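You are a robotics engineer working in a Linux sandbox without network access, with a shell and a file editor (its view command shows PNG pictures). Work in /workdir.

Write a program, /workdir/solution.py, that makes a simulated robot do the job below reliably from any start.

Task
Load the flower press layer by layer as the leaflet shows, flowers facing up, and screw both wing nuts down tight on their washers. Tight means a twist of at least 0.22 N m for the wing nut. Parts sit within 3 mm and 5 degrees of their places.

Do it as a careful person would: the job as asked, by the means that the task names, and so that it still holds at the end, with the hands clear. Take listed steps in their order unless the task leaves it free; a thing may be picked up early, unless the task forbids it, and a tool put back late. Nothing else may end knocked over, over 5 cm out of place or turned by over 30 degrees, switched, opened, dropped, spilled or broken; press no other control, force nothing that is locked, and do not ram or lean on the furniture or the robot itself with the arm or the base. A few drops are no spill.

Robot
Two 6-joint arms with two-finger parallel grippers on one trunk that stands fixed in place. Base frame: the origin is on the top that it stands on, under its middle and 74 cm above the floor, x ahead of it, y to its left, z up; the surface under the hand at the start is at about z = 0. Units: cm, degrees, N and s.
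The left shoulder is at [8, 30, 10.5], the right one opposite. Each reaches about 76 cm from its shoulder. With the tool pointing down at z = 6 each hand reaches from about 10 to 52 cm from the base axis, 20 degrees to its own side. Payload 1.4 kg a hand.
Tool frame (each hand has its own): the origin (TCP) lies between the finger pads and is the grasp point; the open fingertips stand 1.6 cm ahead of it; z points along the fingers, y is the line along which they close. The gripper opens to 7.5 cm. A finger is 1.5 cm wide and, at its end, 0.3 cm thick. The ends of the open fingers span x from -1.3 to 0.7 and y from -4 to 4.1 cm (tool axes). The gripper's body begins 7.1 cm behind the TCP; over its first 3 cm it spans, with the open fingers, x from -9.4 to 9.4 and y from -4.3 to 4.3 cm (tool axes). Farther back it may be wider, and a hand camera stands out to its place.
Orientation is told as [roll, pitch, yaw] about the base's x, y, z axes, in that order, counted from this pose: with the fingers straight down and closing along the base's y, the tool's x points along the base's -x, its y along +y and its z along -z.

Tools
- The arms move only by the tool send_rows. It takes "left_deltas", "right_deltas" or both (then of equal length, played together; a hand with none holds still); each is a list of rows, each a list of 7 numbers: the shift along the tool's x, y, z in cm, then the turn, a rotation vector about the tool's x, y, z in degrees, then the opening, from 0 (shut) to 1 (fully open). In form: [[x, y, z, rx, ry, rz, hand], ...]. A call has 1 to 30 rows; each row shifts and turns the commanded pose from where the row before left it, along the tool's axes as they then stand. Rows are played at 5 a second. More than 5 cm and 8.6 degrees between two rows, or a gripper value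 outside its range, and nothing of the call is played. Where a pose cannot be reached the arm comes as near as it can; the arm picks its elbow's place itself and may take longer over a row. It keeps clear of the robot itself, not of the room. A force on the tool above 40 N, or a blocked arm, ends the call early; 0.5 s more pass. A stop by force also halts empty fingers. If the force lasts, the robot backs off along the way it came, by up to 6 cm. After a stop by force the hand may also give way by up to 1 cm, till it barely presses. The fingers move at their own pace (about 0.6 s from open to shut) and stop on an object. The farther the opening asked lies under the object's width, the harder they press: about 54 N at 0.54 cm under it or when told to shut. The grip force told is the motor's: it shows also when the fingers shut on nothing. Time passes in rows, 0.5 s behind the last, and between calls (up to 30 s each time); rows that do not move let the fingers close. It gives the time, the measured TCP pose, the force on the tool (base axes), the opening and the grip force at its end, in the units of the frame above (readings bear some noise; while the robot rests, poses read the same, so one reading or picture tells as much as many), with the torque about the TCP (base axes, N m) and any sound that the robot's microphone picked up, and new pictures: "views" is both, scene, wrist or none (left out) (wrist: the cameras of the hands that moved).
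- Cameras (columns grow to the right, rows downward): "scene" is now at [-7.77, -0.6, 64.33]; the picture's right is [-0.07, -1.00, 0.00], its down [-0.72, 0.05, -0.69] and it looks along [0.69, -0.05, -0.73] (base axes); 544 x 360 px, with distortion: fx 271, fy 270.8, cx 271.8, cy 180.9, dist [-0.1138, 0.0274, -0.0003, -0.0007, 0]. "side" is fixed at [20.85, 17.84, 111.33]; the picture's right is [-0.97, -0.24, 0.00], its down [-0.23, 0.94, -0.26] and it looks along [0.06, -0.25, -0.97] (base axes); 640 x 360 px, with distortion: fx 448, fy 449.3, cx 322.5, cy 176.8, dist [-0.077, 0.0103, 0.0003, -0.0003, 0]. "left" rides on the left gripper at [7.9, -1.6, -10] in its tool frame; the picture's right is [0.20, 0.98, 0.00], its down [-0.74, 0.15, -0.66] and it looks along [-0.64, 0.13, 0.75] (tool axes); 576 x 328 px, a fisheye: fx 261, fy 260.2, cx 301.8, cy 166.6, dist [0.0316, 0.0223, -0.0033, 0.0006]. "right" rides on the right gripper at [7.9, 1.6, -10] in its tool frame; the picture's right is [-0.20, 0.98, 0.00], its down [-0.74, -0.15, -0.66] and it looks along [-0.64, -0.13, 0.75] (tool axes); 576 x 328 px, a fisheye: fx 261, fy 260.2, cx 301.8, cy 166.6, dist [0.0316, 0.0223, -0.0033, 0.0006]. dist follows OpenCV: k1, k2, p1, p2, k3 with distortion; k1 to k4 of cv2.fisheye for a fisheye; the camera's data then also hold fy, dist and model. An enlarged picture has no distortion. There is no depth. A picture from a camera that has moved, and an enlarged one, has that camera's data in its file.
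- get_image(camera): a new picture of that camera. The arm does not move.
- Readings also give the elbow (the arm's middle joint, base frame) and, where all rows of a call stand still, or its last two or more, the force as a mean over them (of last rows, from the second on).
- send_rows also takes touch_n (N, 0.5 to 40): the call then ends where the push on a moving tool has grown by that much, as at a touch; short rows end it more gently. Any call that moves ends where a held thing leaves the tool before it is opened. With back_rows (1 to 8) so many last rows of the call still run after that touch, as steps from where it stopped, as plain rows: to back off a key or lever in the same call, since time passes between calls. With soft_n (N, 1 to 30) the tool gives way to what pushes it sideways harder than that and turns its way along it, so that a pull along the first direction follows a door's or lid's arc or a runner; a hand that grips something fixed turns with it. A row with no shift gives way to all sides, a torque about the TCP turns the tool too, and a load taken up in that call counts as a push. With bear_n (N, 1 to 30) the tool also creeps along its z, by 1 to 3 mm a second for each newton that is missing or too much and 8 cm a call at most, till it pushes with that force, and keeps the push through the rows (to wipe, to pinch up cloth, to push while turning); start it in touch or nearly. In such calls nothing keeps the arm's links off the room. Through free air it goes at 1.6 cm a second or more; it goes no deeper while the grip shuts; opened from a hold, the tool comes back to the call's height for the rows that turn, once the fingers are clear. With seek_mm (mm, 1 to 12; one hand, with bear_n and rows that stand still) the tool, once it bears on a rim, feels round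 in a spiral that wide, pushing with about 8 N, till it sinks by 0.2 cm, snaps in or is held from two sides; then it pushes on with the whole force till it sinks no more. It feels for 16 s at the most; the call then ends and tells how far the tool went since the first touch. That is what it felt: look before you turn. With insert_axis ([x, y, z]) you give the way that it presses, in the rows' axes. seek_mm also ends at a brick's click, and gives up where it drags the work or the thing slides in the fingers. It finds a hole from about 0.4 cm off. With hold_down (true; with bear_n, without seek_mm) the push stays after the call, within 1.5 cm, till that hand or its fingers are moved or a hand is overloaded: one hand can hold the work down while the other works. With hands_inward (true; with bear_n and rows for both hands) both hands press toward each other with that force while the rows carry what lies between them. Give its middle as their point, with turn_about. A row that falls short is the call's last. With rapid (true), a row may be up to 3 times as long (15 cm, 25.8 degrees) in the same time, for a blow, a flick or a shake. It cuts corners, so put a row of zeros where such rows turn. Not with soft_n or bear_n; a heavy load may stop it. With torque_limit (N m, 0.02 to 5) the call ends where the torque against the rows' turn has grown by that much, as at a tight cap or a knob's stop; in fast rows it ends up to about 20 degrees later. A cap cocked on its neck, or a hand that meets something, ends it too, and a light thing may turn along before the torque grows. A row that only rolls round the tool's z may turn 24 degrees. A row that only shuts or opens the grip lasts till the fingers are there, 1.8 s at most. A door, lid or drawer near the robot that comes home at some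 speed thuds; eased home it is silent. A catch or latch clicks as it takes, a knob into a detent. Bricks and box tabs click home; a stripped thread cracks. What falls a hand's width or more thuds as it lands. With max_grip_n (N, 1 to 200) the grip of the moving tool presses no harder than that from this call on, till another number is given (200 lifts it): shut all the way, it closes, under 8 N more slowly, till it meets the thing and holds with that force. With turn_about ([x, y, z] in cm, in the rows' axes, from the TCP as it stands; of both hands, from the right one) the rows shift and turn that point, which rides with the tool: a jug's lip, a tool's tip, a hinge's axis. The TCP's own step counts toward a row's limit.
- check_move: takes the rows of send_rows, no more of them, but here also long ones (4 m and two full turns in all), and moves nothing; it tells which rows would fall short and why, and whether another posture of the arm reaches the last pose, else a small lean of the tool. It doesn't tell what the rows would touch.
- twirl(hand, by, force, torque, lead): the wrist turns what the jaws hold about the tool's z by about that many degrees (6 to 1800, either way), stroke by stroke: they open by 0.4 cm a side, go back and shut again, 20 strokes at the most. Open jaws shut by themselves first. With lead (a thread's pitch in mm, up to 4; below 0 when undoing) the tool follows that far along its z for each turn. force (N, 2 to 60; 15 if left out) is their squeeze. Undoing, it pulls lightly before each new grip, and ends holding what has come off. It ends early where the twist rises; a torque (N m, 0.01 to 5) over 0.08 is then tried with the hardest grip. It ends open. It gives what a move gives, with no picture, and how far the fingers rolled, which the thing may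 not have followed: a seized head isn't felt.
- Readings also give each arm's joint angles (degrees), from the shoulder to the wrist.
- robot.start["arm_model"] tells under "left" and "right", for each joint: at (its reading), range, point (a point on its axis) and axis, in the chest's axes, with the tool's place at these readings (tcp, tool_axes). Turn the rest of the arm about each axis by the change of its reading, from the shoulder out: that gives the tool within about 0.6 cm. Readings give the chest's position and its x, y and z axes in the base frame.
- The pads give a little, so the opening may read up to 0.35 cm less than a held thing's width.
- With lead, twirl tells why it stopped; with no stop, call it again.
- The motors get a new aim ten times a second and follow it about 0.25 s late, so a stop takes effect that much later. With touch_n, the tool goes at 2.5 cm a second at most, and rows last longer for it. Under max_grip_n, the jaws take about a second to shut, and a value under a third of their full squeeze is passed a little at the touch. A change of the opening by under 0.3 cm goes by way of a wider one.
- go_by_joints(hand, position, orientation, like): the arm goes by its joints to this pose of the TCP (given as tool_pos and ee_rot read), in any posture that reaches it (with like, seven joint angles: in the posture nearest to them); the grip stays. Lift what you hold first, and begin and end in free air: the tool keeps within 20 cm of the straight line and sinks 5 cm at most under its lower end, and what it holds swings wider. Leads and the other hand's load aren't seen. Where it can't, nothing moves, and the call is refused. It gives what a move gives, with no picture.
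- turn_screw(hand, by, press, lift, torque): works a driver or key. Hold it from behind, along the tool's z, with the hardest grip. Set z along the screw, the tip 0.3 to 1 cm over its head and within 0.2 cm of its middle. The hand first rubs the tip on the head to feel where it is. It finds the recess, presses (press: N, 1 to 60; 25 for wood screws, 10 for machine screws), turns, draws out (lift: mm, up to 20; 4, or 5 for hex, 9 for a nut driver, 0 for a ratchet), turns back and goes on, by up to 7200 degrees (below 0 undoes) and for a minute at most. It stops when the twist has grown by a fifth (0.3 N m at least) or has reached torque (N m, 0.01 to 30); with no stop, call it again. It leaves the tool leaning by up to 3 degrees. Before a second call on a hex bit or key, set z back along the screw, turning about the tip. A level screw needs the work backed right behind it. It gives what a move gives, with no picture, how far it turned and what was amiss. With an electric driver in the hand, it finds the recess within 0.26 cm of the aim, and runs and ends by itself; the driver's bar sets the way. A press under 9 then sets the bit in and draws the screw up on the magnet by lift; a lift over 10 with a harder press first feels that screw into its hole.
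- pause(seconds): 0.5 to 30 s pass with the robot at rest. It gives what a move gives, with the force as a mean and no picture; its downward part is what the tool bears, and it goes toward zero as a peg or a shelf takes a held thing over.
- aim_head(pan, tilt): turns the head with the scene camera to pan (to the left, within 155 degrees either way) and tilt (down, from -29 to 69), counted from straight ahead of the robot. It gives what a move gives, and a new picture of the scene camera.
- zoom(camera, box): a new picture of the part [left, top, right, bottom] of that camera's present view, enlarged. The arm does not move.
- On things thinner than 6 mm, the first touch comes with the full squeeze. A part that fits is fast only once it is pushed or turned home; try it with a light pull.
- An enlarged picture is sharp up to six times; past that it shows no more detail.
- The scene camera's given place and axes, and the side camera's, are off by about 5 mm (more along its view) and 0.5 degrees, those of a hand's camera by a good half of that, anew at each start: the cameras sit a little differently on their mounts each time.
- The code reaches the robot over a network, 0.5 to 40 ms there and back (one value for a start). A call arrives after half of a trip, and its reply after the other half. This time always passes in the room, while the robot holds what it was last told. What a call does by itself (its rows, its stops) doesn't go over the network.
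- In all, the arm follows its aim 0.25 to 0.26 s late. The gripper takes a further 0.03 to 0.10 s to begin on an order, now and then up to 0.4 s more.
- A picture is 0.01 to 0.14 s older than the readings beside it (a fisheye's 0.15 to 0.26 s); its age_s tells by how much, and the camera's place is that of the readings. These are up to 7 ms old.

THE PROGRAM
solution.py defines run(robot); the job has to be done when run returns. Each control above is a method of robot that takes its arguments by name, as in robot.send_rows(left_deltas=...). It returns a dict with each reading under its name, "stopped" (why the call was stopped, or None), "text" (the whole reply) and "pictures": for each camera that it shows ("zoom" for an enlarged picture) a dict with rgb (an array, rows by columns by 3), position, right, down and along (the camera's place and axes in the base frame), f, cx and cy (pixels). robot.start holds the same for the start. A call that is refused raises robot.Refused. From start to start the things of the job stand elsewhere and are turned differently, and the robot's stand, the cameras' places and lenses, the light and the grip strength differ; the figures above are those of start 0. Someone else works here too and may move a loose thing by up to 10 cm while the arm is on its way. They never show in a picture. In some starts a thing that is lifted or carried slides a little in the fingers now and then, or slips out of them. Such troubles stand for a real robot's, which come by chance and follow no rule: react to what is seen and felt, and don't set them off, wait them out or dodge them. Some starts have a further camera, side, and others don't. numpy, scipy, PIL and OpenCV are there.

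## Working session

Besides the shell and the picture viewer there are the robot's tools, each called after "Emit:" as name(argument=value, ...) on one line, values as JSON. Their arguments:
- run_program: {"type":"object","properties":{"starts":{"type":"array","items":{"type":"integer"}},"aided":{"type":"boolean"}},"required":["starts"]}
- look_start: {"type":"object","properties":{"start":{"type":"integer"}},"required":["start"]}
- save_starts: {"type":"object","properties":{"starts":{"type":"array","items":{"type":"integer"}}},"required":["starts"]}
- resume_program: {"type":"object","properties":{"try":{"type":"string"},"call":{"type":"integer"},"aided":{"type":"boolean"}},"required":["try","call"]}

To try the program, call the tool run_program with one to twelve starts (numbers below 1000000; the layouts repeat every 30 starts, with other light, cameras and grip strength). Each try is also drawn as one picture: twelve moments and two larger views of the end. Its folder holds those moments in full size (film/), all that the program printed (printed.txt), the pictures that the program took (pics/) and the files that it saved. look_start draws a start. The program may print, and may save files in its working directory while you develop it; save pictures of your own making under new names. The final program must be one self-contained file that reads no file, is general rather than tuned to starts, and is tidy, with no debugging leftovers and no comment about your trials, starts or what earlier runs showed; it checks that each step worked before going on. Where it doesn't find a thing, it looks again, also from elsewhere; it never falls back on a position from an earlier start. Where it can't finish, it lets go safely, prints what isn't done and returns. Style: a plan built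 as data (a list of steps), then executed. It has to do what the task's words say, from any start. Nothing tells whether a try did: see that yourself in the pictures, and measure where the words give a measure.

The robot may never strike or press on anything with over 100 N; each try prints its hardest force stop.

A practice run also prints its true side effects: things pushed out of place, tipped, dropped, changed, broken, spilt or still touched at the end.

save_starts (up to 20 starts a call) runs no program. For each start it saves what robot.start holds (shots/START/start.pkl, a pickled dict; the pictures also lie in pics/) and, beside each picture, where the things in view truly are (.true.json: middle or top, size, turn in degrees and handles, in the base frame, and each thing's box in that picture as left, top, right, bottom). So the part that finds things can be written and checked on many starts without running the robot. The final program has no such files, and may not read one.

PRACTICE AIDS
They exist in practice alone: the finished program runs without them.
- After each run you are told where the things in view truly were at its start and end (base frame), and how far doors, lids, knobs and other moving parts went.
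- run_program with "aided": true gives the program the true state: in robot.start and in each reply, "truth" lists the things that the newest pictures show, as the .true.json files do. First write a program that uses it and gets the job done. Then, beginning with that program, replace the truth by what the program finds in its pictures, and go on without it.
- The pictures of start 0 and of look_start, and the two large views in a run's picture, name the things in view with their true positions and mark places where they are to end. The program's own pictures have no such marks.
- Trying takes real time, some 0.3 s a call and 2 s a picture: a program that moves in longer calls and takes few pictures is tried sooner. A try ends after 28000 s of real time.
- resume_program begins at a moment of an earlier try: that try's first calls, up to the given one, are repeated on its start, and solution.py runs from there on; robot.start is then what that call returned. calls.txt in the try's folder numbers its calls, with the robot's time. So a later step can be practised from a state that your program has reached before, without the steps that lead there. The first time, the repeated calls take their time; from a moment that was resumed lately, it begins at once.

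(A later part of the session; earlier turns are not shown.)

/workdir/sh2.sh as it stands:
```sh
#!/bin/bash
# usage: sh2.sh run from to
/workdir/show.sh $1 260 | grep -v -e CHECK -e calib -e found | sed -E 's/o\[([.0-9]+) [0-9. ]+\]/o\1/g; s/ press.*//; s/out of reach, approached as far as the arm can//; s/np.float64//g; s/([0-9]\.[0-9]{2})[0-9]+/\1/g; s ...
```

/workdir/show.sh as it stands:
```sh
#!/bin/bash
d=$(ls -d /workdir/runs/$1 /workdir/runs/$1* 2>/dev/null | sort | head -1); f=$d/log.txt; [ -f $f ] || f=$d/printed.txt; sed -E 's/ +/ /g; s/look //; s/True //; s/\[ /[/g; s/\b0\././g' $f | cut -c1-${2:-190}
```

Emit:
run_program(starts=[79,41,48,32,34,35,36,38,39,40,45,46], aided=true)

```text
start 79: the program ran to its end; ended at 2186 s after 1399 calls; force stops 0; side effects: none; picture: runs/035_start79/film.png
truly, at the start (base frame, cm): press card middle [30.7, 12.5, 2.8], turned -90.0 degrees; yellow flower sheet middle [38.9, -38.5, 2.8], turned -90.0 degrees; white blotter middle [38.9, 12.5, 2.8], turned -90.0 degrees; press card middle [22.5, -38.5, 2.8], turned -90.0 degrees; blue flower sheet middle [22.5, 12.5, 2.8], turned -90.0 degrees; white blotter middle [47.1, 12.5, 2.8], turned -90.0 degrees; press plate middle [30.7, -38.5, 3.2], turned -90.0 degrees; press washer middle [26.5, -10.0, 2.9], turned -90.0 degrees; press washer middle [26.5, -16.0, 2.9], turned -90.0 degrees; wing nut middle [21.3, -2.6, 2.9], turned 73.0 degrees; wing nut middle [17.3, -17.6, 1.2], turned -115.0 degrees; press base middle [37.5, -13.0, 5.1], turned -90.0 degrees; drawing board middle [34.5, -13.0, 1.5], turned -90.0 degrees; yellow painting shirt middle [62.1, -28.9, 3.8], its own corners (two of the hem, then the upper outer ends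) [[64.4, -25.9, 0.5], [63.4, -31.7, 0.5], [65.3, -38.4, 0.5], [57.8, -23.9, 0.5]], the middle of its top edge [61.7, -32.4, 6.4], 18% lying open; washing basket middle [62.7, -30.0, 3.0], turned -90.0 degrees; flower press leaflet middle [63.0, 17.0, 13.3], turned -90.0 degrees
truly, at the end (base frame, cm): press card middle [37.6, -13.0, 4.0], turned -89.0 degrees; yellow flower sheet middle [37.5, -13.0, 4.4], turned -90.0 degrees; white blotter middle [37.6, -13.0, 4.8], turned -90.0 degrees; press card middle [37.5, -13.0, 5.2], turned -90.0 degrees; blue flower sheet middle [37.6, -13.0, 5.6], turned -90.0 degrees; white blotter middle [37.5, -13.0, 6.0], turned -90.0 degrees; press plate middle [37.5, -13.0, 6.8], turned -90.0 degrees; press washer middle [37.6, -5.7, 7.5], turned -86.0 degrees; press washer middle [37.6, -20.2, 7.5], turned -90.0 degrees; wing nut middle [37.6, -5.6, 8.7], turned 26.0 degrees; wing nut middle [30.8, -26.0, 2.9], turned 90.0 degrees; flower press leaflet middle [63.0, 17.0, 13.3], turned -90.0 degrees; washing basket middle [62.7, -59.0, 3.0], turned -90.0 degrees; blue painting shirt middle [63.3, -60.1, 3.8], its own corners (two of the hem, then the upper outer ends) [[61.0, -63.1, 0.5], [62.0, -57.3, 0.5], [60.1, -50.6, 0.5], [67.6, -65.1, 0.5]], the middle of its top edge [63.7, -56.6, 6.4], 17% lying open; yellow painting shirt middle [62.1, -28.9, 3.8], its own corners (two of the hem, then the upper outer ends) [[64.4, -25.9, 0.5], [63.4, -31.7, 0.5], [65.3, -38.4, 0.5], [57.8, -23.9, 0.5]], the middle of its top edge [61.7, -32.4, 6.4], 18% lying open; washing basket middle [62.7, -30.0, 3.0], turned -90.0 degrees
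screw_on nut: the nut leans on something
screw_on nut: the nut cannot be taken where it lies
screw_on nut: the nut does not go over the bolt
screw_on nut: the nut does not go over the bolt
screw_on nut: the nut does not go over the bolt
screw_on nut: the nut does not go over the bolt
screw_on nut: the nut does not go over the bolt
screw_on nut: the nut does not go over the bolt
screw_on nut: the nut does not go over the bolt
Stopped: gave up after 9 tries. Not done: 3

start 41: the program ran to its end; ended at 1328 s after 683 calls; force stops 0; side effects: none; picture: runs/035_start41/film.png
truly, at the start (base frame, cm): press card middle [30.7, 22.5, 2.8], turned -90.0 degrees; yellow flower sheet middle [38.9, -28.5, 2.8], turned -90.0 degrees; white blotter middle [38.9, 22.5, 2.8], turned -90.0 degrees; press card middle [22.5, -28.5, 2.8], turned -90.0 degrees; blue flower sheet middle [22.5, 22.5, 2.8], turned -90.0 degrees; white blotter middle [47.1, 22.5, 2.8], turned -90.0 degrees; press plate middle [30.7, -28.5, 3.2], turned -90.0 degrees; press washer middle [26.5, 0.0, 2.9], turned -90.0 degrees; press washer middle [26.5, -6.0, 2.9], turned -90.0 degrees; wing nut middle [14.0, 8.9, 0.6], turned 87.0 degrees; wing nut middle [20.7, -12.2, 2.9], turned 106.0 degrees; flower press leaflet middle [62.5, 29.8, 13.3], turned -90.0 degrees; yellow painting shirt middle [62.1, -18.9, 3.8], its own corners (two of the hem, then the upper outer ends) [[64.4, -15.9, 0.5], [63.4, -21.7, 0.5], [65.3, -28.4, 0.5], [57.8, -13.9, 0.5]], the middle of its top edge [61.7, -22.4, 6.4], 18% lying open; washing basket middle [62.7, -20.0, 3.0], turned -90.0 degrees; press base middle [37.5, -3.0, 5.1], turned -90.0 degrees; drawing board middle [34.5,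 -3.0, 1.5], turned -90.0 degrees
truly, at the end (base frame, cm): press card middle [37.5, -2.9, 4.0], turned -90.0 degrees; yellow flower sheet middle [37.6, -2.9, 4.4], turned -90.0 degrees; white blotter middle [37.5, -3.1, 4.8], turned -90.0 degrees; press card middle [37.5, -3.1, 5.2], turned -90.0 degrees; blue flower sheet middle [37.5, -3.1, 5.6], turned -90.0 degrees; white blotter middle [37.5, -3.0, 6.0], turned -91.0 degrees; press plate middle [37.4, -3.0, 6.8], turned -91.0 degrees; press washer middle [37.5, 4.3, 7.5], turned -93.0 degrees; press washer middle [37.4, -10.3, 7.5], turned -92.0 degrees; wing nut middle [37.6, 4.4, 8.7], turned 88.0 degrees; wing nut middle [37.4, -10.2, 8.7], turned 160.0 degrees; flower press leaflet middle [62.5, 29.8, 13.3], turned -90.0 degrees; washing basket middle [62.7, -49.0, 3.0], turned -90.0 degrees; blue painting shirt middle [63.3, -50.1, 3.8], its own corners (two of the hem, then the upper outer ends) [[61.0, -53.1, 0.5], [62.0, -47.3, 0.5], [60.1, -40.6, 0.5], [67.6, -55.1, 0.5]], the middle of its top edge [63.7, -46.6, 6.4], 17% lying open; yellow painting shirt middle [62.1, -18.9, 3.8], its own corners (two of the hem, then the upper outer ends) [[64.4, -15.9, 0.5], [63.4, -21.7, 0.5], [65.3, -28.4, 0.5], [57.8, -13.9, 0.5]], the middle of its top edge [61.7, -22.4, 6.4], 18% lying open; washing basket middle [62.7, -20.0, 3.0], turned -90.0 degrees
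screw_on nut: the nut is no longer held as it was
DONE 680 1944

start 48: the program ran to its end; ended at 1330 s after 703 calls; force stops 0; side effects: none; picture: runs/035_start48/film.png
truly, at the start (base frame, cm): press card middle [30.7, 22.5, 2.8], turned -90.0 degrees; yellow flower sheet middle [38.9, -28.5, 2.8], turned -90.0 degrees; white blotter middle [38.9, 22.5, 2.8], turned -90.0 degrees; press card middle [22.5, -28.5, 2.8], turned -90.0 degrees; blue flower sheet middle [22.5, 22.5, 2.8], turned -90.0 degrees; white blotter middle [47.1, 22.5, 2.8], turned -90.0 degrees; press plate middle [30.7, -28.5, 3.2], turned -90.0 degrees; press washer middle [26.5, 0.0, 2.9], turned -90.0 degrees; press washer middle [26.5, -6.0, 2.9], turned -90.0 degrees; wing nut middle [18.5, 2.1, 2.9], turned -132.0 degrees; wing nut middle [12.6, -13.4, 1.1], turned -103.0 degrees; flower press leaflet middle [63.0, 27.0, 13.3], turned -90.0 degrees; yellow painting shirt middle [62.1, -18.9, 3.8], its own corners (two of the hem, then the upper outer ends) [[64.4, -15.9, 0.5], [63.4, -21.7, 0.5], [65.3, -28.4, 0.5], [57.8, -13.9, 0.5]], the middle of its top edge [61.7, -22.4, 6.4], 18% lying open; washing basket middle [62.7, -20.0, 3.0], turned -90.0 degrees; press base middle [37.5, -3.0, 5.1], turned -90.0 degrees; drawing board middle [34.5, -3.0, 1.5], turned -90.0 degrees
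truly, at the end (base frame, cm): press card middle [37.4, -3.0, 4.0], turned -90.0 degrees; yellow flower sheet middle [37.4, -3.0, 4.4], turned -90.0 degrees; white blotter middle [37.4, -3.0, 4.8], turned -90.0 degrees; press card middle [37.4, -3.0, 5.2], turned -90.0 degrees; blue flower sheet middle [37.4, -3.0, 5.6], turned -90.0 degrees; white blotter middle [37.6, -2.9, 6.0], turned -91.0 degrees; press plate middle [37.5, -2.9, 6.8], turned -91.0 degrees; press washer middle [37.5, 4.3, 7.5], turned -90.0 degrees; press washer middle [37.5, -10.2, 7.5], turned -93.0 degrees; wing nut middle [37.6, 4.4, 8.7], turned -98.0 degrees; wing nut middle [37.4, -10.2, 8.7], turned 155.0 degrees; flower press leaflet middle [63.0, 27.0, 13.3], turned -90.0 degrees; washing basket middle [62.7, -49.0, 3.0], turned -90.0 degrees; blue painting shirt middle [63.3, -50.1, 3.8], its own corners (two of the hem, then the upper outer ends) [[61.0, -53.1, 0.5], [62.0, -47.3, 0.5], [60.1, -40.6, 0.5], [67.6, -55.1, 0.5]], the middle of its top edge [63.7, -46.6, 6.4], 17% lying open; yellow painting shirt middle [62.1, -18.9, 3.8], its own corners (two of the hem, then the upper outer ends) [[64.4, -15.9, 0.5], [63.4, -21.7, 0.5], [65.3, -28.4, 0.5], [57.8, -13.9, 0.5]], the middle of its top edge [61.7, -22.4, 6.4], 18% lying open; washing basket middle [62.7, -20.0, 3.0], turned -90.0 degrees
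screw_on nut: the nut is not where it was
DONE 700 2007

start 32: the program ran to its end; ended at 1131 s after 581 calls; force stops 0; side effects: none; picture: runs/035_start32/film.png
truly, at the start (base frame, cm): press card middle [30.7, 17.5, 2.8], turned -90.0 degrees; yellow flower sheet middle [38.9, -33.5, 2.8], turned -90.0 degrees; white blotter middle [38.9, 17.5, 2.8], turned -90.0 degrees; press card middle [22.5, -33.5, 2.8], turned -90.0 degrees; blue flower sheet middle [22.5, 17.5, 2.8], turned -90.0 degrees; white blotter middle [47.1, 17.5, 2.8], turned -90.0 degrees; press plate middle [30.7, -33.5, 3.2], turned -90.0 degrees; press washer middle [26.5, -5.0, 2.9], turned -90.0 degrees; press washer middle [26.5, -11.0, 2.9], turned -90.0 degrees; wing nut middle [19.0, -1.4, 2.9], turned 16.0 degrees; wing nut middle [28.6, -17.1, 2.9], turned -171.0 degrees; press base middle [37.5, -8.0, 5.1], turned -90.0 degrees; flower press leaflet middle [63.0, 22.0, 13.3], turned -90.0 degrees; yellow painting shirt middle [62.1, -23.9, 3.8], its own corners (two of the hem, then the upper outer ends) [[64.4, -20.9, 0.5], [63.4, -26.7, 0.5], [65.3, -33.4, 0.5], [57.8, -18.9, 0.5]], the middle of its top edge [61.7, -27.4, 6.4], 18% lying open; drawing board middle [34.5, -8.0, 1.5], turned -90.0 degrees; washing basket middle [62.7, -25.0, 3.0], turned -90.0 degrees
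truly, at the end (base frame, cm): press card middle [37.6, -8.1, 4.0], turned -91.0 degrees; yellow flower sheet middle [37.6, -7.9, 4.4], turned -91.0 degrees; white blotter middle [37.4, -7.9, 4.8], turned -91.0 degrees; press card middle [37.6, -8.0, 5.2], turned -91.0 degrees; blue flower sheet middle [37.6, -8.1, 5.6], turned -91.0 degrees; white blotter middle [37.4, -8.1, 6.0], turned -91.0 degrees; press plate middle [37.4, -8.1, 6.8], turned -91.0 degrees; press washer middle [37.5, -0.7, 7.5], turned -89.0 degrees; press washer middle [37.4, -15.3, 7.5], turned -87.0 degrees; wing nut middle [37.6, -0.6, 8.7], turned -9.0 degrees; wing nut middle [37.4, -15.2, 8.7], turned 150.0 degrees; flower press leaflet middle [63.0, 22.0, 13.3], turned -90.0 degrees; washing basket middle [62.7, -54.0, 3.0], turned -90.0 degrees; blue painting shirt middle [63.3, -55.1, 3.8], its own corners (two of the hem, then the upper outer ends) [[61.0, -58.1, 0.5], [62.0, -52.3, 0.5], [60.1, -45.6, 0.5], [67.6, -60.1, 0.5]], the middle of its top edge [63.7, -51.6, 6.4], 17% lying open; yellow painting shirt middle [62.1, -23.9, 3.8], its own corners (two of the hem, then the upper outer ends) [[64.4, -20.9, 0.5], [63.4, -26.7, 0.5], [65.3, -33.4, 0.5], [57.8, -18.9, 0.5]], the middle of its top edge [61.7, -27.4, 6.4], 18% lying open; washing basket middle [62.7, -25.0, 3.0], turned -90.0 degrees
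DONE 578 1649

start 34: the program ran to its end; ended at 1282 s after 674 calls; force stops 0; side effects: none; picture: runs/035_start34/film.png
truly, at the start (base frame, cm): press card middle [30.7, 22.5, 2.8], turned -90.0 degrees; yellow flower sheet middle [38.9, -28.5, 2.8], turned -90.0 degrees; white blotter middle [38.9, 22.5, 2.8], turned -90.0 degrees; press card middle [22.5, -28.5, 2.8], turned -90.0 degrees; blue flower sheet middle [22.5, 22.5, 2.8], turned -90.0 degrees; white blotter middle [47.1, 22.5, 2.8], turned -90.0 degrees; press plate middle [30.7, -28.5, 3.2], turned -90.0 degrees; press washer middle [26.5, 0.0, 2.9], turned -90.0 degrees; press washer middle [26.5, -6.0, 2.9], turned -90.0 degrees; wing nut middle [18.6, 8.8, 2.9], turned -139.0 degrees; wing nut middle [28.7, -15.6, 2.9], turned -40.0 degrees; flower press leaflet middle [63.2, 27.7, 13.3], turned -90.0 degrees; yellow painting shirt middle [62.1, -18.9, 3.8], its own corners (two of the hem, then the upper outer ends) [[64.4, -15.9, 0.5], [63.4, -21.7, 0.5], [65.3, -28.4, 0.5], [57.8, -13.9, 0.5]], the middle of its top edge [61.7, -22.4, 6.4], 18% lying open; washing basket middle [62.7, -20.0, 3.0], turned -90.0 degrees; press base middle [37.5, -3.0, 5.1], turned -90.0 degrees; drawing board middle [34.5, -3.0, 1.5], turned -90.0 degrees
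truly, at the end (base frame, cm): press card middle [37.5, -2.9, 4.0], turned -91.0 degrees; yellow flower sheet middle [37.5, -3.1, 4.4], turned -91.0 degrees; white blotter middle [37.4, -3.1, 4.8], turned -91.0 degrees; press card middle [37.4, -3.0, 5.2], turned -90.0 degrees; blue flower sheet middle [37.4, -3.1, 5.6], turned -91.0 degrees; white blotter middle [37.5, -2.9, 6.0], turned -90.0 degrees; press plate middle [37.5, -3.0, 6.8], turned -90.0 degrees; press washer middle [37.6, 4.4, 7.5], turned -88.0 degrees; press washer middle [37.4, -10.2, 7.5], turned -94.0 degrees; wing nut middle [37.6, 4.3, 8.7], turned -92.0 degrees; wing nut middle [37.4, -10.3, 8.7], turned -20.0 degrees; flower press leaflet middle [63.2, 27.7, 13.3], turned -90.0 degrees; washing basket middle [62.7, -49.0, 3.0], turned -90.0 degrees; blue painting shirt middle [63.3, -50.1, 3.8], its own corners (two of the hem, then the upper outer ends) [[61.0, -53.1, 0.5], [62.0, -47.3, 0.5], [60.1, -40.6, 0.5], [67.6, -55.1, 0.5]], the middle of its top edge [63.7, -46.6, 6.4], 17% lying open; yellow painting shirt middle [62.1, -18.9, 3.8], its own corners (two of the hem, then the upper outer ends) [[64.4, -15.9, 0.5], [63.4, -21.7, 0.5], [65.3, -28.4, 0.5], [57.8, -13.9, 0.5]], the middle of its top edge [61.7, -22.4, 6.4], 18% lying open; washing basket middle [62.7, -20.0, 3.0], turned -90.0 degrees
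screw_on nut: the nut is not where it was
DONE 671 1948

start 35: the program ran to its end; ended at 1178 s after 604 calls; force stops 0; side effects: none; picture: runs/035_start35/film.png
truly, at the start (base frame, cm): press card middle [30.7, 22.5, 2.8], turned -90.0 degrees; yellow flower sheet middle [38.9, -28.5, 2.8], turned -90.0 degrees; white blotter middle [38.9, 22.5, 2.8], turned -90.0 degrees; press card middle [22.5, -28.5, 2.8], turned -90.0 degrees; blue flower sheet middle [22.5, 22.5, 2.8], turned -90.0 degrees; white blotter middle [47.1, 22.5, 2.8], turned -90.0 degrees; press plate middle [30.7, -28.5, 3.2], turned -90.0 degrees; press washer middle [26.5, 0.0, 2.9], turned -90.0 degrees; press washer middle [26.5, -6.0, 2.9], turned -90.0 degrees; wing nut middle [22.9, 6.4, 2.9], turned 24.0 degrees; wing nut middle [21.0, -8.1, 2.9], turned -61.0 degrees; flower press leaflet middle [63.0, 27.0, 13.3], turned -90.0 degrees; yellow painting shirt middle [62.1, -18.9, 3.8], its own corners (two of the hem, then the upper outer ends) [[64.4, -15.9, 0.5], [63.4, -21.7, 0.5], [65.3, -28.4, 0.5], [57.8, -13.9, 0.5]], the middle of its top edge [61.7, -22.4, 6.4], 18% lying open; washing basket middle [62.7, -20.0, 3.0], turned -90.0 degrees; press base middle [37.5, -3.0, 5.1], turned -90.0 degrees; drawing board middle [34.5, -3.0, 1.5], turned -90.0 degrees
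truly, at the end (base frame, cm): press card middle [37.5, -3.0, 4.0], turned -90.0 degrees; yellow flower sheet middle [37.4, -2.9, 4.4], turned -90.0 degrees; white blotter middle [37.5, -2.9, 4.8], turned -90.0 degrees; press card middle [37.5, -3.0, 5.2], turned -91.0 degrees; blue flower sheet middle [37.4, -2.9, 5.6], turned -90.0 degrees; white blotter middle [37.5, -3.0, 6.0], turned -90.0 degrees; press plate middle [37.4, -3.0, 6.8], turned -90.0 degrees; press washer middle [37.5, 4.3, 7.5], turned -91.0 degrees; press washer middle [37.5, -10.2, 7.5], turned -89.0 degrees; wing nut middle [37.6, 4.3, 8.7], turned 86.0 degrees; wing nut middle [37.4, -10.3, 8.7], turned -22.0 degrees; flower press leaflet middle [63.0, 27.0, 13.3], turned -90.0 degrees; washing basket middle [62.7, -49.0, 3.0], turned -90.0 degrees; blue painting shirt middle [63.3, -50.1, 3.8], its own corners (two of the hem, then the upper outer ends) [[61.0, -53.1, 0.5], [62.0, -47.3, 0.5], [60.1, -40.6, 0.5], [67.6, -55.1, 0.5]], the middle of its top edge [63.7, -46.6, 6.4], 17% lying open; yellow painting shirt middle [62.1, -18.9, 3.8], its own corners (two of the hem, then the upper outer ends) [[64.4, -15.9, 0.5], [63.4, -21.7, 0.5], [65.3, -28.4, 0.5], [57.8, -13.9, 0.5]], the middle of its top edge [61.7, -22.4, 6.4], 18% lying open; washing basket middle [62.7, -20.0, 3.0], turned -90.0 degrees
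screw_on nut: the nut is not where it was
DONE 601 1815

start 36: the program ran to its end; ended at 1277 s after 672 calls; force stops 0; side effects: none; picture: runs/035_start36/film.png
truly, at the start (base frame, cm): press card middle [30.7, 22.5, 2.8], turned -90.0 degrees; yellow flower sheet middle [38.9, -28.5, 2.8], turned -90.0 degrees; white blotter middle [38.9, 22.5, 2.8], turned -90.0 degrees; press card middle [22.5, -28.5, 2.8], turned -90.0 degrees; blue flower sheet middle [22.5, 22.5, 2.8], turned -90.0 degrees; white blotter middle [47.1, 22.5, 2.8], turned -90.0 degrees; press plate middle [30.7, -28.5, 3.2], turned -90.0 degrees; press washer middle [26.5, 0.0, 2.9], turned -90.0 degrees; press washer middle [26.5, -6.0, 2.9], turned -90.0 degrees; wing nut middle [20.5, 7.0, 2.9], turned 102.0 degrees; wing nut middle [25.3, -16.2, 2.9], turned 130.0 degrees; flower press leaflet middle [63.0, 27.0, 13.3], turned -90.0 degrees; yellow painting shirt middle [62.1, -18.9, 3.8], its own corners (two of the hem, then the upper outer ends) [[64.4, -15.9, 0.5], [63.4, -21.7, 0.5], [65.3, -28.4, 0.5], [57.8, -13.9, 0.5]], the middle of its top edge [61.7, -22.4, 6.4], 18% lying open; washing basket middle [62.7, -20.0, 3.0], turned -90.0 degrees; press base middle [37.5, -3.0, 5.1], turned -90.0 degrees; drawing board middle [34.5, -3.0, 1.5], turned -90.0 degrees
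truly, at the end (base frame, cm): press card middle [37.5, -3.1, 4.0], turned -91.0 degrees; yellow flower sheet middle [37.5, -3.0, 4.4], turned -90.0 degrees; white blotter middle [37.5, -3.0, 4.8], turned -90.0 degrees; press card middle [37.6, -3.1, 5.2], turned -91.0 degrees; blue flower sheet middle [37.5, -3.1, 5.6], turned -91.0 degrees; white blotter middle [37.6, -3.1, 6.0], turned -91.0 degrees; press plate middle [37.4, -3.0, 6.8], turned -91.0 degrees; press washer middle [37.5, 4.3, 7.5], turned -91.0 degrees; press washer middle [37.5, -10.2, 7.5], turned -89.0 degrees; wing nut middle [37.6, 4.4, 8.7], turned 86.0 degrees; wing nut middle [37.4, -10.2, 8.7], turned 155.0 degrees; flower press leaflet middle [63.0, 27.0, 13.3], turned -90.0 degrees; washing basket middle [62.7, -49.0, 3.0], turned -90.0 degrees; blue painting shirt middle [63.3, -50.1, 3.8], its own corners (two of the hem, then the upper outer ends) [[61.0, -53.1, 0.5], [62.0, -47.3, 0.5], [60.1, -40.6, 0.5], [67.6, -55.1, 0.5]], the middle of its top edge [63.7, -46.6, 6.4], 17% lying open; yellow painting shirt middle [62.1, -18.9, 3.8], its own corners (two of the hem, then the upper outer ends) [[64.4, -15.9, 0.5], [63.4, -21.7, 0.5], [65.3, -28.4, 0.5], [57.8, -13.9, 0.5]], the middle of its top edge [61.7, -22.4, 6.4], 18% lying open; washing basket middle [62.7, -20.0, 3.0], turned -90.0 degrees
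DONE 669 2052

start 38: the program ran to its end; ended at 1292 s after 669 calls; force stops 0; side effects: none; picture: runs/035_start38/film.png
truly, at the start (base frame, cm): press card middle [30.7, 22.5, 2.8], turned -90.0 degrees; yellow flower sheet middle [38.9, -28.5, 2.8], turned -90.0 degrees; white blotter middle [38.9, 22.5, 2.8], turned -90.0 degrees; press card middle [22.5, -28.5, 2.8], turned -90.0 degrees; blue flower sheet middle [22.5, 22.5, 2.8], turned -90.0 degrees; white blotter middle [47.1, 22.5, 2.8], turned -90.0 degrees; press plate middle [30.7, -28.5, 3.2], turned -90.0 degrees; press washer middle [26.5, 0.0, 2.9], turned -90.0 degrees; press washer middle [26.5, -6.0, 2.9], turned -90.0 degrees; wing nut middle [24.0, 8.6, 2.9], turned 161.0 degrees; wing nut middle [29.0, -16.2, 2.9], turned -4.0 degrees; flower press leaflet middle [62.3, 25.3, 13.3], turned -90.0 degrees; yellow painting shirt middle [62.1, -18.9, 3.8], its own corners (two of the hem, then the upper outer ends) [[64.4, -15.9, 0.5], [63.4, -21.7, 0.5], [65.3, -28.4, 0.5], [57.8, -13.9, 0.5]], the middle of its top edge [61.7, -22.4, 6.4], 18% lying open; washing basket middle [62.7, -20.0, 3.0], turned -90.0 degrees; press base middle [37.5, -3.0, 5.1], turned -90.0 degrees; drawing board middle [34.5, -3.0, 1.5], turned -90.0 degrees
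truly, at the end (base frame, cm): press card middle [37.4, -2.9, 4.0], turned -90.0 degrees; yellow flower sheet middle [37.6, -3.0, 4.4], turned -90.0 degrees; white blotter middle [37.4, -3.1, 4.8], turned -90.0 degrees; press card middle [37.4, -3.1, 5.2], turned -90.0 degrees; blue flower sheet middle [37.6, -3.1, 5.6], turned -90.0 degrees; white blotter middle [37.5, -2.9, 6.0], turned -90.0 degrees; press plate middle [37.5, -2.9, 6.8], turned -90.0 degrees; press washer middle [37.6, 4.3, 7.5], turned -91.0 degrees; press washer middle [37.4, -10.2, 7.5], turned -87.0 degrees; wing nut middle [37.6, 4.4, 8.7], turned 93.0 degrees; wing nut middle [37.5, -10.2, 8.7], turned -21.0 degrees; flower press leaflet middle [62.3, 25.3, 13.3], turned -90.0 degrees; washing basket middle [62.7, -49.0, 3.0], turned -90.0 degrees; blue painting shirt middle [63.3, -50.1, 3.8], its own corners (two of the hem, then the upper outer ends) [[61.0, -53.1, 0.5], [62.0, -47.3, 0.5], [60.1, -40.6, 0.5], [67.6, -55.1, 0.5]], the middle of its top edge [63.7, -46.6, 6.4], 17% lying open; yellow painting shirt middle [62.1, -18.9, 3.8], its own corners (two of the hem, then the upper outer ends) [[64.4, -15.9, 0.5], [63.4, -21.7, 0.5], [65.3, -28.4, 0.5], [57.8, -13.9, 0.5]], the middle of its top edge [61.7, -22.4, 6.4], 18% lying open; washing basket middle [62.7, -20.0, 3.0], turned -90.0 degrees
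lay blotter: the blotter cannot be made out in the hand
DONE 666 1985

start 39: the program ran to its end; ended at 1472 s after 796 calls; force stops 0; side effects: none; picture: runs/035_start39/film.png
truly, at the start (base frame, cm): press card middle [30.7, 22.5, 2.8], turned -90.0 degrees; yellow flower sheet middle [38.9, -28.5, 2.8], turned -90.0 degrees; white blotter middle [38.9, 22.5, 2.8], turned -90.0 degrees; press card middle [22.5, -28.5, 2.8], turned -90.0 degrees; blue flower sheet middle [22.5, 22.5, 2.8], turned -90.0 degrees; white blotter middle [47.1, 22.5, 2.8], turned -90.0 degrees; press plate middle [30.7, -28.5, 3.2], turned -90.0 degrees; press washer middle [26.5, 0.0, 2.9], turned -90.0 degrees; press washer middle [26.5, -6.0, 2.9], turned -90.0 degrees; wing nut middle [26.5, 6.0, 2.9], turned 0.0 degrees; wing nut middle [18.3, -15.4, 2.9], turned 51.0 degrees; flower press leaflet middle [62.7, 29.4, 13.3], turned -91.0 degrees; yellow painting shirt middle [62.1, -18.9, 3.8], its own corners (two of the hem, then the upper outer ends) [[64.4, -15.9, 0.5], [63.4, -21.7, 0.5], [65.3, -28.4, 0.5], [57.8, -13.9, 0.5]], the middle of its top edge [61.7, -22.4, 6.4], 18% lying open; washing basket middle [62.7, -20.0, 3.0], turned -90.0 degrees; press base middle [37.5, -3.0, 5.1], turned -90.0 degrees; drawing board middle [34.5, -3.0, 1.5], turned -90.0 degrees
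truly, at the end (base frame, cm): press card middle [37.4, -2.9, 4.0], turned -90.0 degrees; yellow flower sheet middle [37.4, -3.0, 4.4], turned -90.0 degrees; white blotter middle [37.5, -2.9, 4.8], turned -91.0 degrees; press card middle [37.5, -3.0, 5.2], turned -91.0 degrees; blue flower sheet middle [37.5, -3.0, 5.6], turned -90.0 degrees; white blotter middle [37.5, -3.0, 6.0], turned -90.0 degrees; press plate middle [37.5, -3.0, 6.8], turned -90.0 degrees; press washer middle [37.5, 4.3, 7.5], turned -90.0 degrees; press washer middle [37.5, -10.2, 7.5], turned -87.0 degrees; wing nut middle [37.6, 4.4, 8.7], turned 92.0 degrees; wing nut middle [37.4, -10.2, 8.7], turned -20.0 degrees; flower press leaflet middle [62.7, 29.4, 13.3], turned -91.0 degrees; washing basket middle [62.7, -49.0, 3.0], turned -90.0 degrees; blue painting shirt middle [63.3, -50.1, 3.8], its own corners (two of the hem, then the upper outer ends) [[61.0, -53.1, 0.5], [62.0, -47.3, 0.5], [60.1, -40.6, 0.5], [67.6, -55.1, 0.5]], the middle of its top edge [63.7, -46.6, 6.4], 17% lying open; yellow painting shirt middle [62.1, -18.9, 3.8], its own corners (two of the hem, then the upper outer ends) [[64.4, -15.9, 0.5], [63.4, -21.7, 0.5], [65.3, -28.4, 0.5], [57.8, -13.9, 0.5]], the middle of its top edge [61.7, -22.4, 6.4], 18% lying open; washing basket middle [62.7, -20.0, 3.0], turned -90.0 degrees
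DONE 793 2169

start 40: the program ran to its end; ended at 1282 s after 664 calls; force stops 0; side effects: none; picture: runs/035_start40/film.png
truly, at the start (base frame, cm): press card middle [30.7, 22.5, 2.8], turned -90.0 degrees; yellow flower sheet middle [38.9, -28.5, 2.8], turned -90.0 degrees; white blotter middle [38.9, 22.5, 2.8], turned -90.0 degrees; press card middle [22.5, -28.5, 2.8], turned -90.0 degrees; blue flower sheet middle [22.5, 22.5, 2.8], turned -90.0 degrees; white blotter middle [47.1, 22.5, 2.8], turned -90.0 degrees; press plate middle [30.7, -28.5, 3.2], turned -90.0 degrees; press washer middle [26.5, 0.0, 2.9], turned -90.0 degrees; press washer middle [26.5, -6.0, 2.9], turned -90.0 degrees; wing nut middle [21.6, 5.6, 2.9], turned -44.0 degrees; wing nut middle [23.8, -11.2, 2.9], turned -93.0 degrees; flower press leaflet middle [63.0, 27.0, 13.3], turned -90.0 degrees; yellow painting shirt middle [62.1, -18.9, 3.8], its own corners (two of the hem, then the upper outer ends) [[64.4, -15.9, 0.5], [63.4, -21.7, 0.5], [65.3, -28.4, 0.5], [57.8, -13.9, 0.5]], the middle of its top edge [61.7, -22.4, 6.4], 18% lying open; washing basket middle [62.7, -20.0, 3.0], turned -90.0 degrees; press base middle [37.5, -3.0, 5.1], turned -90.0 degrees; drawing board middle [34.5, -3.0, 1.5], turned -90.0 degrees
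truly, at the end (base frame, cm): press card middle [37.5, -2.9, 4.0], turned -90.0 degrees; yellow flower sheet middle [37.4, -2.9, 4.4], turned -90.0 degrees; white blotter middle [37.5, -2.9, 4.8], turned -90.0 degrees; press card middle [37.5, -2.9, 5.2], turned -90.0 degrees; blue flower sheet middle [37.6, -3.1, 5.6], turned -90.0 degrees; white blotter middle [37.5, -2.9, 6.0], turned -90.0 degrees; press plate middle [37.5, -3.0, 6.8], turned -90.0 degrees; press washer middle [37.6, 4.2, 7.5], turned -91.0 degrees; press washer middle [37.4, -10.3, 7.5], turned -90.0 degrees; wing nut middle [37.6, 4.3, 8.7], turned -91.0 degrees; wing nut middle [37.4, -10.3, 8.7], turned -24.0 degrees; flower press leaflet middle [63.0, 27.0, 13.3], turned -90.0 degrees; washing basket middle [62.7, -49.0, 3.0], turned -90.0 degrees; blue painting shirt middle [63.3, -50.1, 3.8], its own corners (two of the hem, then the upper outer ends) [[61.0, -53.1, 0.5], [62.0, -47.3, 0.5], [60.1, -40.6, 0.5], [67.6, -55.1, 0.5]], the middle of its top edge [63.7, -46.6, 6.4], 17% lying open; yellow painting shirt middle [62.1, -18.9, 3.8], its own corners (two of the hem, then the upper outer ends) [[64.4, -15.9, 0.5], [63.4, -21.7, 0.5], [65.3, -28.4, 0.5], [57.8, -13.9, 0.5]], the middle of its top edge [61.7, -22.4, 6.4], 18% lying open; washing basket middle [62.7, -20.0, 3.0], turned -90.0 degrees
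DONE 661 1767

start 45: the program ran to its end; ended at 1015 s after 568 calls; force stops 0; side effects: none; picture: runs/035_start45/film.png
truly, at the start (base frame, cm): press card middle [30.7, 32.5, 2.8], turned -90.0 degrees; yellow flower sheet middle [38.9, -18.5, 2.8], turned -90.0 degrees; white blotter middle [38.9, 32.5, 2.8], turned -90.0 degrees; press card middle [22.5, -18.5, 2.8], turned -90.0 degrees; blue flower sheet middle [22.5, 32.5, 2.8], turned -90.0 degrees; white blotter middle [47.1, 32.5, 2.8], turned -90.0 degrees; press plate middle [30.7, -18.5, 3.2], turned -90.0 degrees; press washer middle [26.5, 10.0, 2.9], turned -90.0 degrees; press washer middle [26.5, 4.0, 2.9], turned -90.0 degrees; wing nut middle [15.1, 16.1, 1.1], turned 123.0 degrees; wing nut middle [13.3, 2.5, 1.1], turned -146.0 degrees; flower press leaflet middle [62.8, 36.6, 13.3], turned -90.0 degrees; press base middle [37.5, 7.0, 5.1], turned -90.0 degrees; drawing board middle [34.5, 7.0, 1.5], turned -90.0 degrees; washing basket middle [62.7, -39.0, 3.0], turned -90.0 degrees; blue painting shirt middle [63.3, -40.1, 3.8], its own corners (two of the hem, then the upper outer ends) [[61.0, -43.1, 0.5], [62.0, -37.3, 0.5], [60.1, -30.6, 0.5], [67.6, -45.1, 0.5]], the middle of its top edge [63.7, -36.6, 6.4], 17% lying open
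truly, at the end (base frame, cm): press card middle [37.6, 6.9, 4.0], turned -90.0 degrees; yellow flower sheet middle [37.5, 7.1, 4.4], turned -90.0 degrees; white blotter middle [37.5, 7.0, 4.8], turned -90.0 degrees; press card middle [37.4, 7.0, 5.2], turned -90.0 degrees; blue flower sheet middle [37.5, 7.0, 5.6], turned -90.0 degrees; white blotter middle [37.4, 7.1, 6.0], turned -90.0 degrees; press plate middle [37.4, 7.0, 6.8], turned -90.0 degrees; press washer middle [37.4, 14.3, 7.5], turned -89.0 degrees; press washer middle [37.5, -0.3, 7.5], turned -89.0 degrees; wing nut middle [37.5, 14.3, 8.7], turned -38.0 degrees; wing nut middle [37.5, -0.3, 9.3], turned 116.0 degrees; flower press leaflet middle [62.8, 36.6, 13.3], turned -90.0 degrees; washing basket middle [62.7, -39.0, 3.0], turned -90.0 degrees; blue painting shirt middle [63.3, -40.1, 3.8], its own corners (two of the hem, then the upper outer ends) [[61.0, -43.1, 0.5], [62.0, -37.3, 0.5], [60.1, -30.6, 0.5], [67.6, -45.1, 0.5]], the middle of its top edge [63.7, -36.6, 6.4], 17% lying open; yellow painting shirt middle [62.1, -8.9, 3.8], its own corners (two of the hem, then the upper outer ends) [[64.4, -5.9, 0.5], [63.4, -11.7, 0.5], [65.3, -18.4, 0.5], [57.8, -3.9, 0.5]], the middle of its top edge [61.7, -12.4, 6.4], 18% lying open; washing basket middle [62.7, -10.0, 3.0], turned -90.0 degrees
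screw_on nut: the right arm did not get through
screw_on nut: the right arm did not get through
screw_on nut: the right arm did not get through
screw_on nut: the right arm did not get through
screw_on nut: the right arm did not get through
screw_on nut: the right arm did not get through
screw_on nut: the right arm did not get through
screw_on nut: the right arm did not get through
screw_on nut: the right arm did not get through
Stopped: gave up after 9 tries. Not done: 3

start 46: the program ran to its end; ended at 1176 s after 599 calls; force stops 0; side effects: none; picture: runs/035_start46/film.png
truly, at the start (base frame, cm): press card middle [30.7, 22.5, 2.8], turned -90.0 degrees; yellow flower sheet middle [38.9, -28.5, 2.8], turned -90.0 degrees; white blotter middle [38.9, 22.5, 2.8], turned -90.0 degrees; press card middle [22.5, -28.5, 2.8], turned -90.0 degrees; blue flower sheet middle [22.5, 22.5, 2.8], turned -90.0 degrees; white blotter middle [47.1, 22.5, 2.8], turned -90.0 degrees; press plate middle [30.7, -28.5, 3.2], turned -90.0 degrees; press washer middle [26.5, 0.0, 2.9], turned -90.0 degrees; press washer middle [26.5, -6.0, 2.9], turned -90.0 degrees; wing nut middle [28.7, 8.6, 2.9], turned -7.0 degrees; wing nut middle [27.8, -16.2, 2.9], turned 122.0 degrees; flower press leaflet middle [63.0, 27.0, 13.3], turned -90.0 degrees; yellow painting shirt middle [62.1, -18.9, 3.8], its own corners (two of the hem, then the upper outer ends) [[64.4, -15.9, 0.5], [63.4, -21.7, 0.5], [65.3, -28.4, 0.5], [57.8, -13.9, 0.5]], the middle of its top edge [61.7, -22.4, 6.4], 18% lying open; washing basket middle [62.7, -20.0, 3.0], turned -90.0 degrees; press base middle [37.5, -3.0, 5.1], turned -90.0 degrees; drawing board middle [34.5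, -3.0, 1.5], turned -90.0 degrees
truly, at the end (base frame, cm): press card middle [37.5, -2.9, 4.0], turned -90.0 degrees; yellow flower sheet middle [37.6, -2.8, 4.4], turned -90.0 degrees; white blotter middle [37.5, -2.8, 4.8], turned -90.0 degrees; press card middle [37.6, -2.8, 5.2], turned -90.0 degrees; blue flower sheet middle [37.5, -2.9, 5.6], turned -90.0 degrees; white blotter middle [37.5, -3.0, 6.0], turned -90.0 degrees; press plate middle [37.5, -2.9, 6.8], turned -91.0 degrees; press washer middle [37.5, 4.4, 7.5], turned -91.0 degrees; press washer middle [37.4, -10.2, 7.5], turned -91.0 degrees; wing nut middle [37.6, 4.4, 8.7], turned 92.0 degrees; wing nut middle [37.4, -10.2, 8.7], turned 160.0 degrees; flower press leaflet middle [63.0, 27.0, 13.3], turned -90.0 degrees; washing basket middle [62.7, -49.0, 3.0], turned -90.0 degrees; blue painting shirt middle [63.3, -50.1, 3.8], its own corners (two of the hem, then the upper outer ends) [[61.0, -53.1, 0.5], [62.0, -47.3, 0.5], [60.1, -40.6, 0.5], [67.6, -55.1, 0.5]], the middle of its top edge [63.7, -46.6, 6.4], 17% lying open; yellow painting shirt middle [62.1, -18.9, 3.8], its own corners (two of the hem, then the upper outer ends) [[64.4, -15.9, 0.5], [63.4, -21.7, 0.5], [65.3, -28.4, 0.5], [57.8, -13.9, 0.5]], the middle of its top edge [61.7, -22.4, 6.4], 18% lying open; washing basket middle [62.7, -20.0, 3.0], turned -90.0 degrees
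DONE 596 1805
```

```bash
cd /workdir; grep -n "STEP\|PRINT" runs/035_start79/log.txt | cut -d: -f2- | cut -c1-70 | tail -14 | tr '\n' ';'; echo; n=$(grep "does not go over" runs/035_start79/log.txt | head -1 | sed -E 's/^\[([0-9]+)\].*/\1/'); ./sh2.sh 035_start79 $((n-95)) $((n+2)) | cut -c1-175; echo; m=$(grep "did not get" runs/035_start45/log.txt | head -1 | sed -E 's/^\[([0-9]+)\].*/\1/'); ./sh2.sh 035_start45 $((m-25)) $((m+14)) | cut -c1-220; sed -n "$((m-5)),$((m+14))p" runs/035_start45/calls.txt | tr '\n' ';'
```

```text
[211] STEP lay washer clock 334.0 378.8;[243] STEP lay washer clock 334.0 422.6;[281] STEP screw_on nut clock 334.0 471.7;[399] STEP screw_on nut clock 334.0 749.0;[413] PRINT screw_on nut: the nut leans on something;[444] PRINT screw_on nut: the nut cannot be taken where it lies;[632] PRINT screw_on nut: the nut does not go over the bolt;[771] PRINT screw_on nut: the nut does not go over the bolt;[907] PRINT screw_on nut: the nut does not go over the bolt;[1035] PRINT screw_on nut: the nut does not go over the bolt;[1134] PRINT screw_on nut: the nut does not go over the bolt;[1256] PRINT screw_on nut: the nut does not go over the bolt;[1393] PRINT screw_on nut: the nut does not go over the bolt;[1393] PRINT Stopped: gave up after 9 tries. Not done: 3;
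[542] r nut o.69 o.68 m0.89 o.72 tool [.15 .15 -.03 -.18 .45 .05] part [.12 -7.27 9.89] tilt 1.06 bolt [.21 1.39] err [.13 .15 .06]
[548] r nut o.69 o.69 m0.86 o.61 tool [-.03 -.1 -.01 .1 -.02 .02] part [-.1 -7.49 8.88] tilt .22 bolt [.12 .38] err [.1 .01 .16]
[553] r nut o.67 o.67 m0.86 o.6 tool [.02 -.01 .01 .03 .06 -.04] part [.02 -7.37 8.89] tilt .29 bolt [.08 .39] err [.12 -.07 .07]
[557] r nut o.71 o.71 m0.84 o.67 tool [-.01 .12 -.02 -.09 . .05] part [-.15 -7.27 8.97] tilt .12 bolt [.15 .47] err [.05 .13 .14]
[558] mv r [-.11 -7.23 10.66] -253 F [.4 2.2 9.] T -.01 gap 3.86
[561] r nut o.67 o.67 m0.85 o.61 tool [.01 -.13 .07 .14 -.07 -.02] part [-.1 -7.47 8.59] tilt .11 bolt [.09 .09] err [.1 -.07 .07]
[566] r nut o.7 o.7 m0.86 o.72 tool [.01 .14 -.07 -.17 .08 .02] part [.02 -7.32 10.02] tilt .63 bolt [.08 1.52] err [.12 .09 .1]
[570] r nut o.71 o.71 m0.87 o.61 tool [-.02 -.12 -. .14 -.05 -.02] part [-.1 -7.47 8.92] tilt .37 bolt [.15 .42] err [.1 .02 .1]
[575] r nut o.74 o.74 m0.85 o.62 tool [.02 .03 . -.09 .02 -.01] part [-.01 -7.3 9.08] tilt .31 bolt [.06 .58] err [.09 -.01 .06]
[579] r nut o.71 o.71 m0.86 o.69 tool [-.02 .07 .03 -.09 -.01 .13] part [-.04 -7.32 9.06] tilt .29 bolt [.06 .56] err [.06 .09 .13]
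[580] mv r [-.12 -7.27 10.66] -253 F [-.4 1.4 9.8] T .05 gap 3.86
[583] r nut o.68 o.68 m0.86 o.61 tool [.04 -.11 .07 .12 -.09 -.14] part [-.07 -7.49 8.59] tilt .15 bolt [.15 .09] err [.03 .01 .06]
[588] r nut o.7 o.69 m0.88 o.73 tool [-. .11 -.07 -.12 .17 -.01] part [-.16 -7.28 9.91] tilt .3 bolt [.03 1.41] err [.05 .12 .09]
[593] r nut o.72 o.72 m0.85 o.63 tool [-.05 -.1 -. .18 -.18 -.03] part [-.2 -7.36 8.94] tilt .41 bolt [.07 .44] err [-. -.07 .12]
[599] r nut o.68 o.68 m0.83 o.6 tool [.03 .01 .01 -.05 .11 .08] part [-.13 -7.27 8.91] tilt .23 bolt [.06 .41] err [.07 .04 .08]
[600] mv r [-.16 -7.2 10.71] -253 F [.4 2.3 4.1] T -.02 gap 3.86
[603] r nut o.67 o.67 m0.85 o.61 tool [-.04 -.01 .03 -. -.15 -.04] part [-.18 -7.32 8.6] tilt .64 bolt [.02 .1] err [.01 -.02 .08]
[608] r nut o.7 o.7 m0.89 o.74 tool [.05 .13 -.04 -.12 .12 -.04] part [-.21 -7.17 9.91] tilt .25 bolt [.1 1.41] err [.09 .13 .09]
[612] r nut o.7 o.7 m0.85 o.67 tool [-.02 -.01 -.02 -.03 .02 .03] part [-.13 -7.25 9.] tilt .19 bolt [.02 .5] err [.07 .05 .08]
[613] mv r [-.25 -7.21 10.71] -253 F [1.2 1.8 4.1] T -.01 gap 3.86
[616] r nut o.68 o.68 m0.86 o.63 tool [-.01 -.12 .04 .13 -.1 .05] part [-.24 -7.43 8.61] tilt .63 bolt [.2 .11] err [.05 -.04 .08]
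[621] r nut o.7 o.7 m0.86 o.74 tool [.06 .09 -.04 -.16 .21 .] part [-.16 -7.09 9.94] tilt .25 bolt [.2 1.44] err [.14 .11 .12]
[627] r nut o.71 o.71 m0.85 o.66 tool [-.04 .05 -.01 .09 -.1 .03] part [-.15 -7.23 8.99] tilt .02 bolt [.06 .49] err [.05 .07 .07]
[628] mv r [-.15 -7.22 10.66] -253 F [.5 1.1 8.8] T -.07 gap 3.86
[631] r nut o.68 o.68 m0.85 o.62 tool [.06 -.15 .07 .13 .05 .01] part [-.08 -7.46 8.58] tilt .36 bolt [.19 .08] err [.12 -.07 .06]
[632] PRINT screw_on nut: the nut does not go over the bolt
[634] mv r [-15.1 -6.36 4.19] -16 F [.2 -.1 1.1] T .01 gap 3.86

[466] r nut o.81 m0.83 o.73 tool [.16 .07 .16 .23 -.26 -.14] part [.08 -7.4 8.35] tilt .06 bolt [.11 -.15] err [-.02 -.2 .13]
[474] r nut o.77 m0.84 o.77 tool [.01 -.13 .09 -.17 -.01 -.11] part [.08 -7.38 8.33] tilt .33 bolt [.09 -.17] err [-.01 -.19 .11]
[478] r nut o.76 m0.84 o.75 tool [.02 .01 -.01 -.03 .04 .03] part [.09 -7.38 8.35] tilt .2 bolt [.1 -.15] err [-. -.18 .12]
[479] grip (0, 200) 3.84 53.2
[480] STOPPED send_rows stopped in row 14 (right hand): the torque grew by the amount asked; the commanded pose is now the measured one
[480] mv r [1.53 -7.71 10.56] 24 F [-1.2 .5 -.4] T -.02 gap 3.84
[481] grip (5.6,) 5.6 .0
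[485] r nut o.6 o.88 m0.72 o.78 tool [.32 .61 .03 .58 -.35 -.14] part [.03 -7.33 8.2] tilt .47 bolt [.02 -.3] err [.04 -.03 -.03]
[487] PRINT screw_on nut: the right arm did not get through
[488] TEXT right hand : row 1 (row 1: joint 4 at its end (1 is at the shoulder); short by 1.0 cm and 3.0 degrees)
[490] PRINT screw_on nut: the right arm did not get through
[501] r nut o.84 m0.76 o.74 tool [-.12 -.23 -.21 -.07 .36 -.06] part [.02 -7.41 8.37] tilt .44 bolt [.09 -.13] err [.03 -.1 .15]
482 892.0 s send_rows;483 892.0 s get_image;484 892.9 s zoom;485 893.0 s zoom;486 894.2 s go_by_joints;487 896.4 s send_rows;488 897.2 s send_rows;489 898.0 s go_by_joints;490 899.5 s send_rows;491 901.1 s send_rows;492 901.9 s go_by_joints;493 903.4 s send_rows;494 908.3 s send_rows;495 908.3 s zoom;496 908.4 s zoom;497 908.5 s zoom;498 913.7 s send_rows;499 913.8 s get_image;500 914.0 s zoom;501 914.0 s zoom;
```

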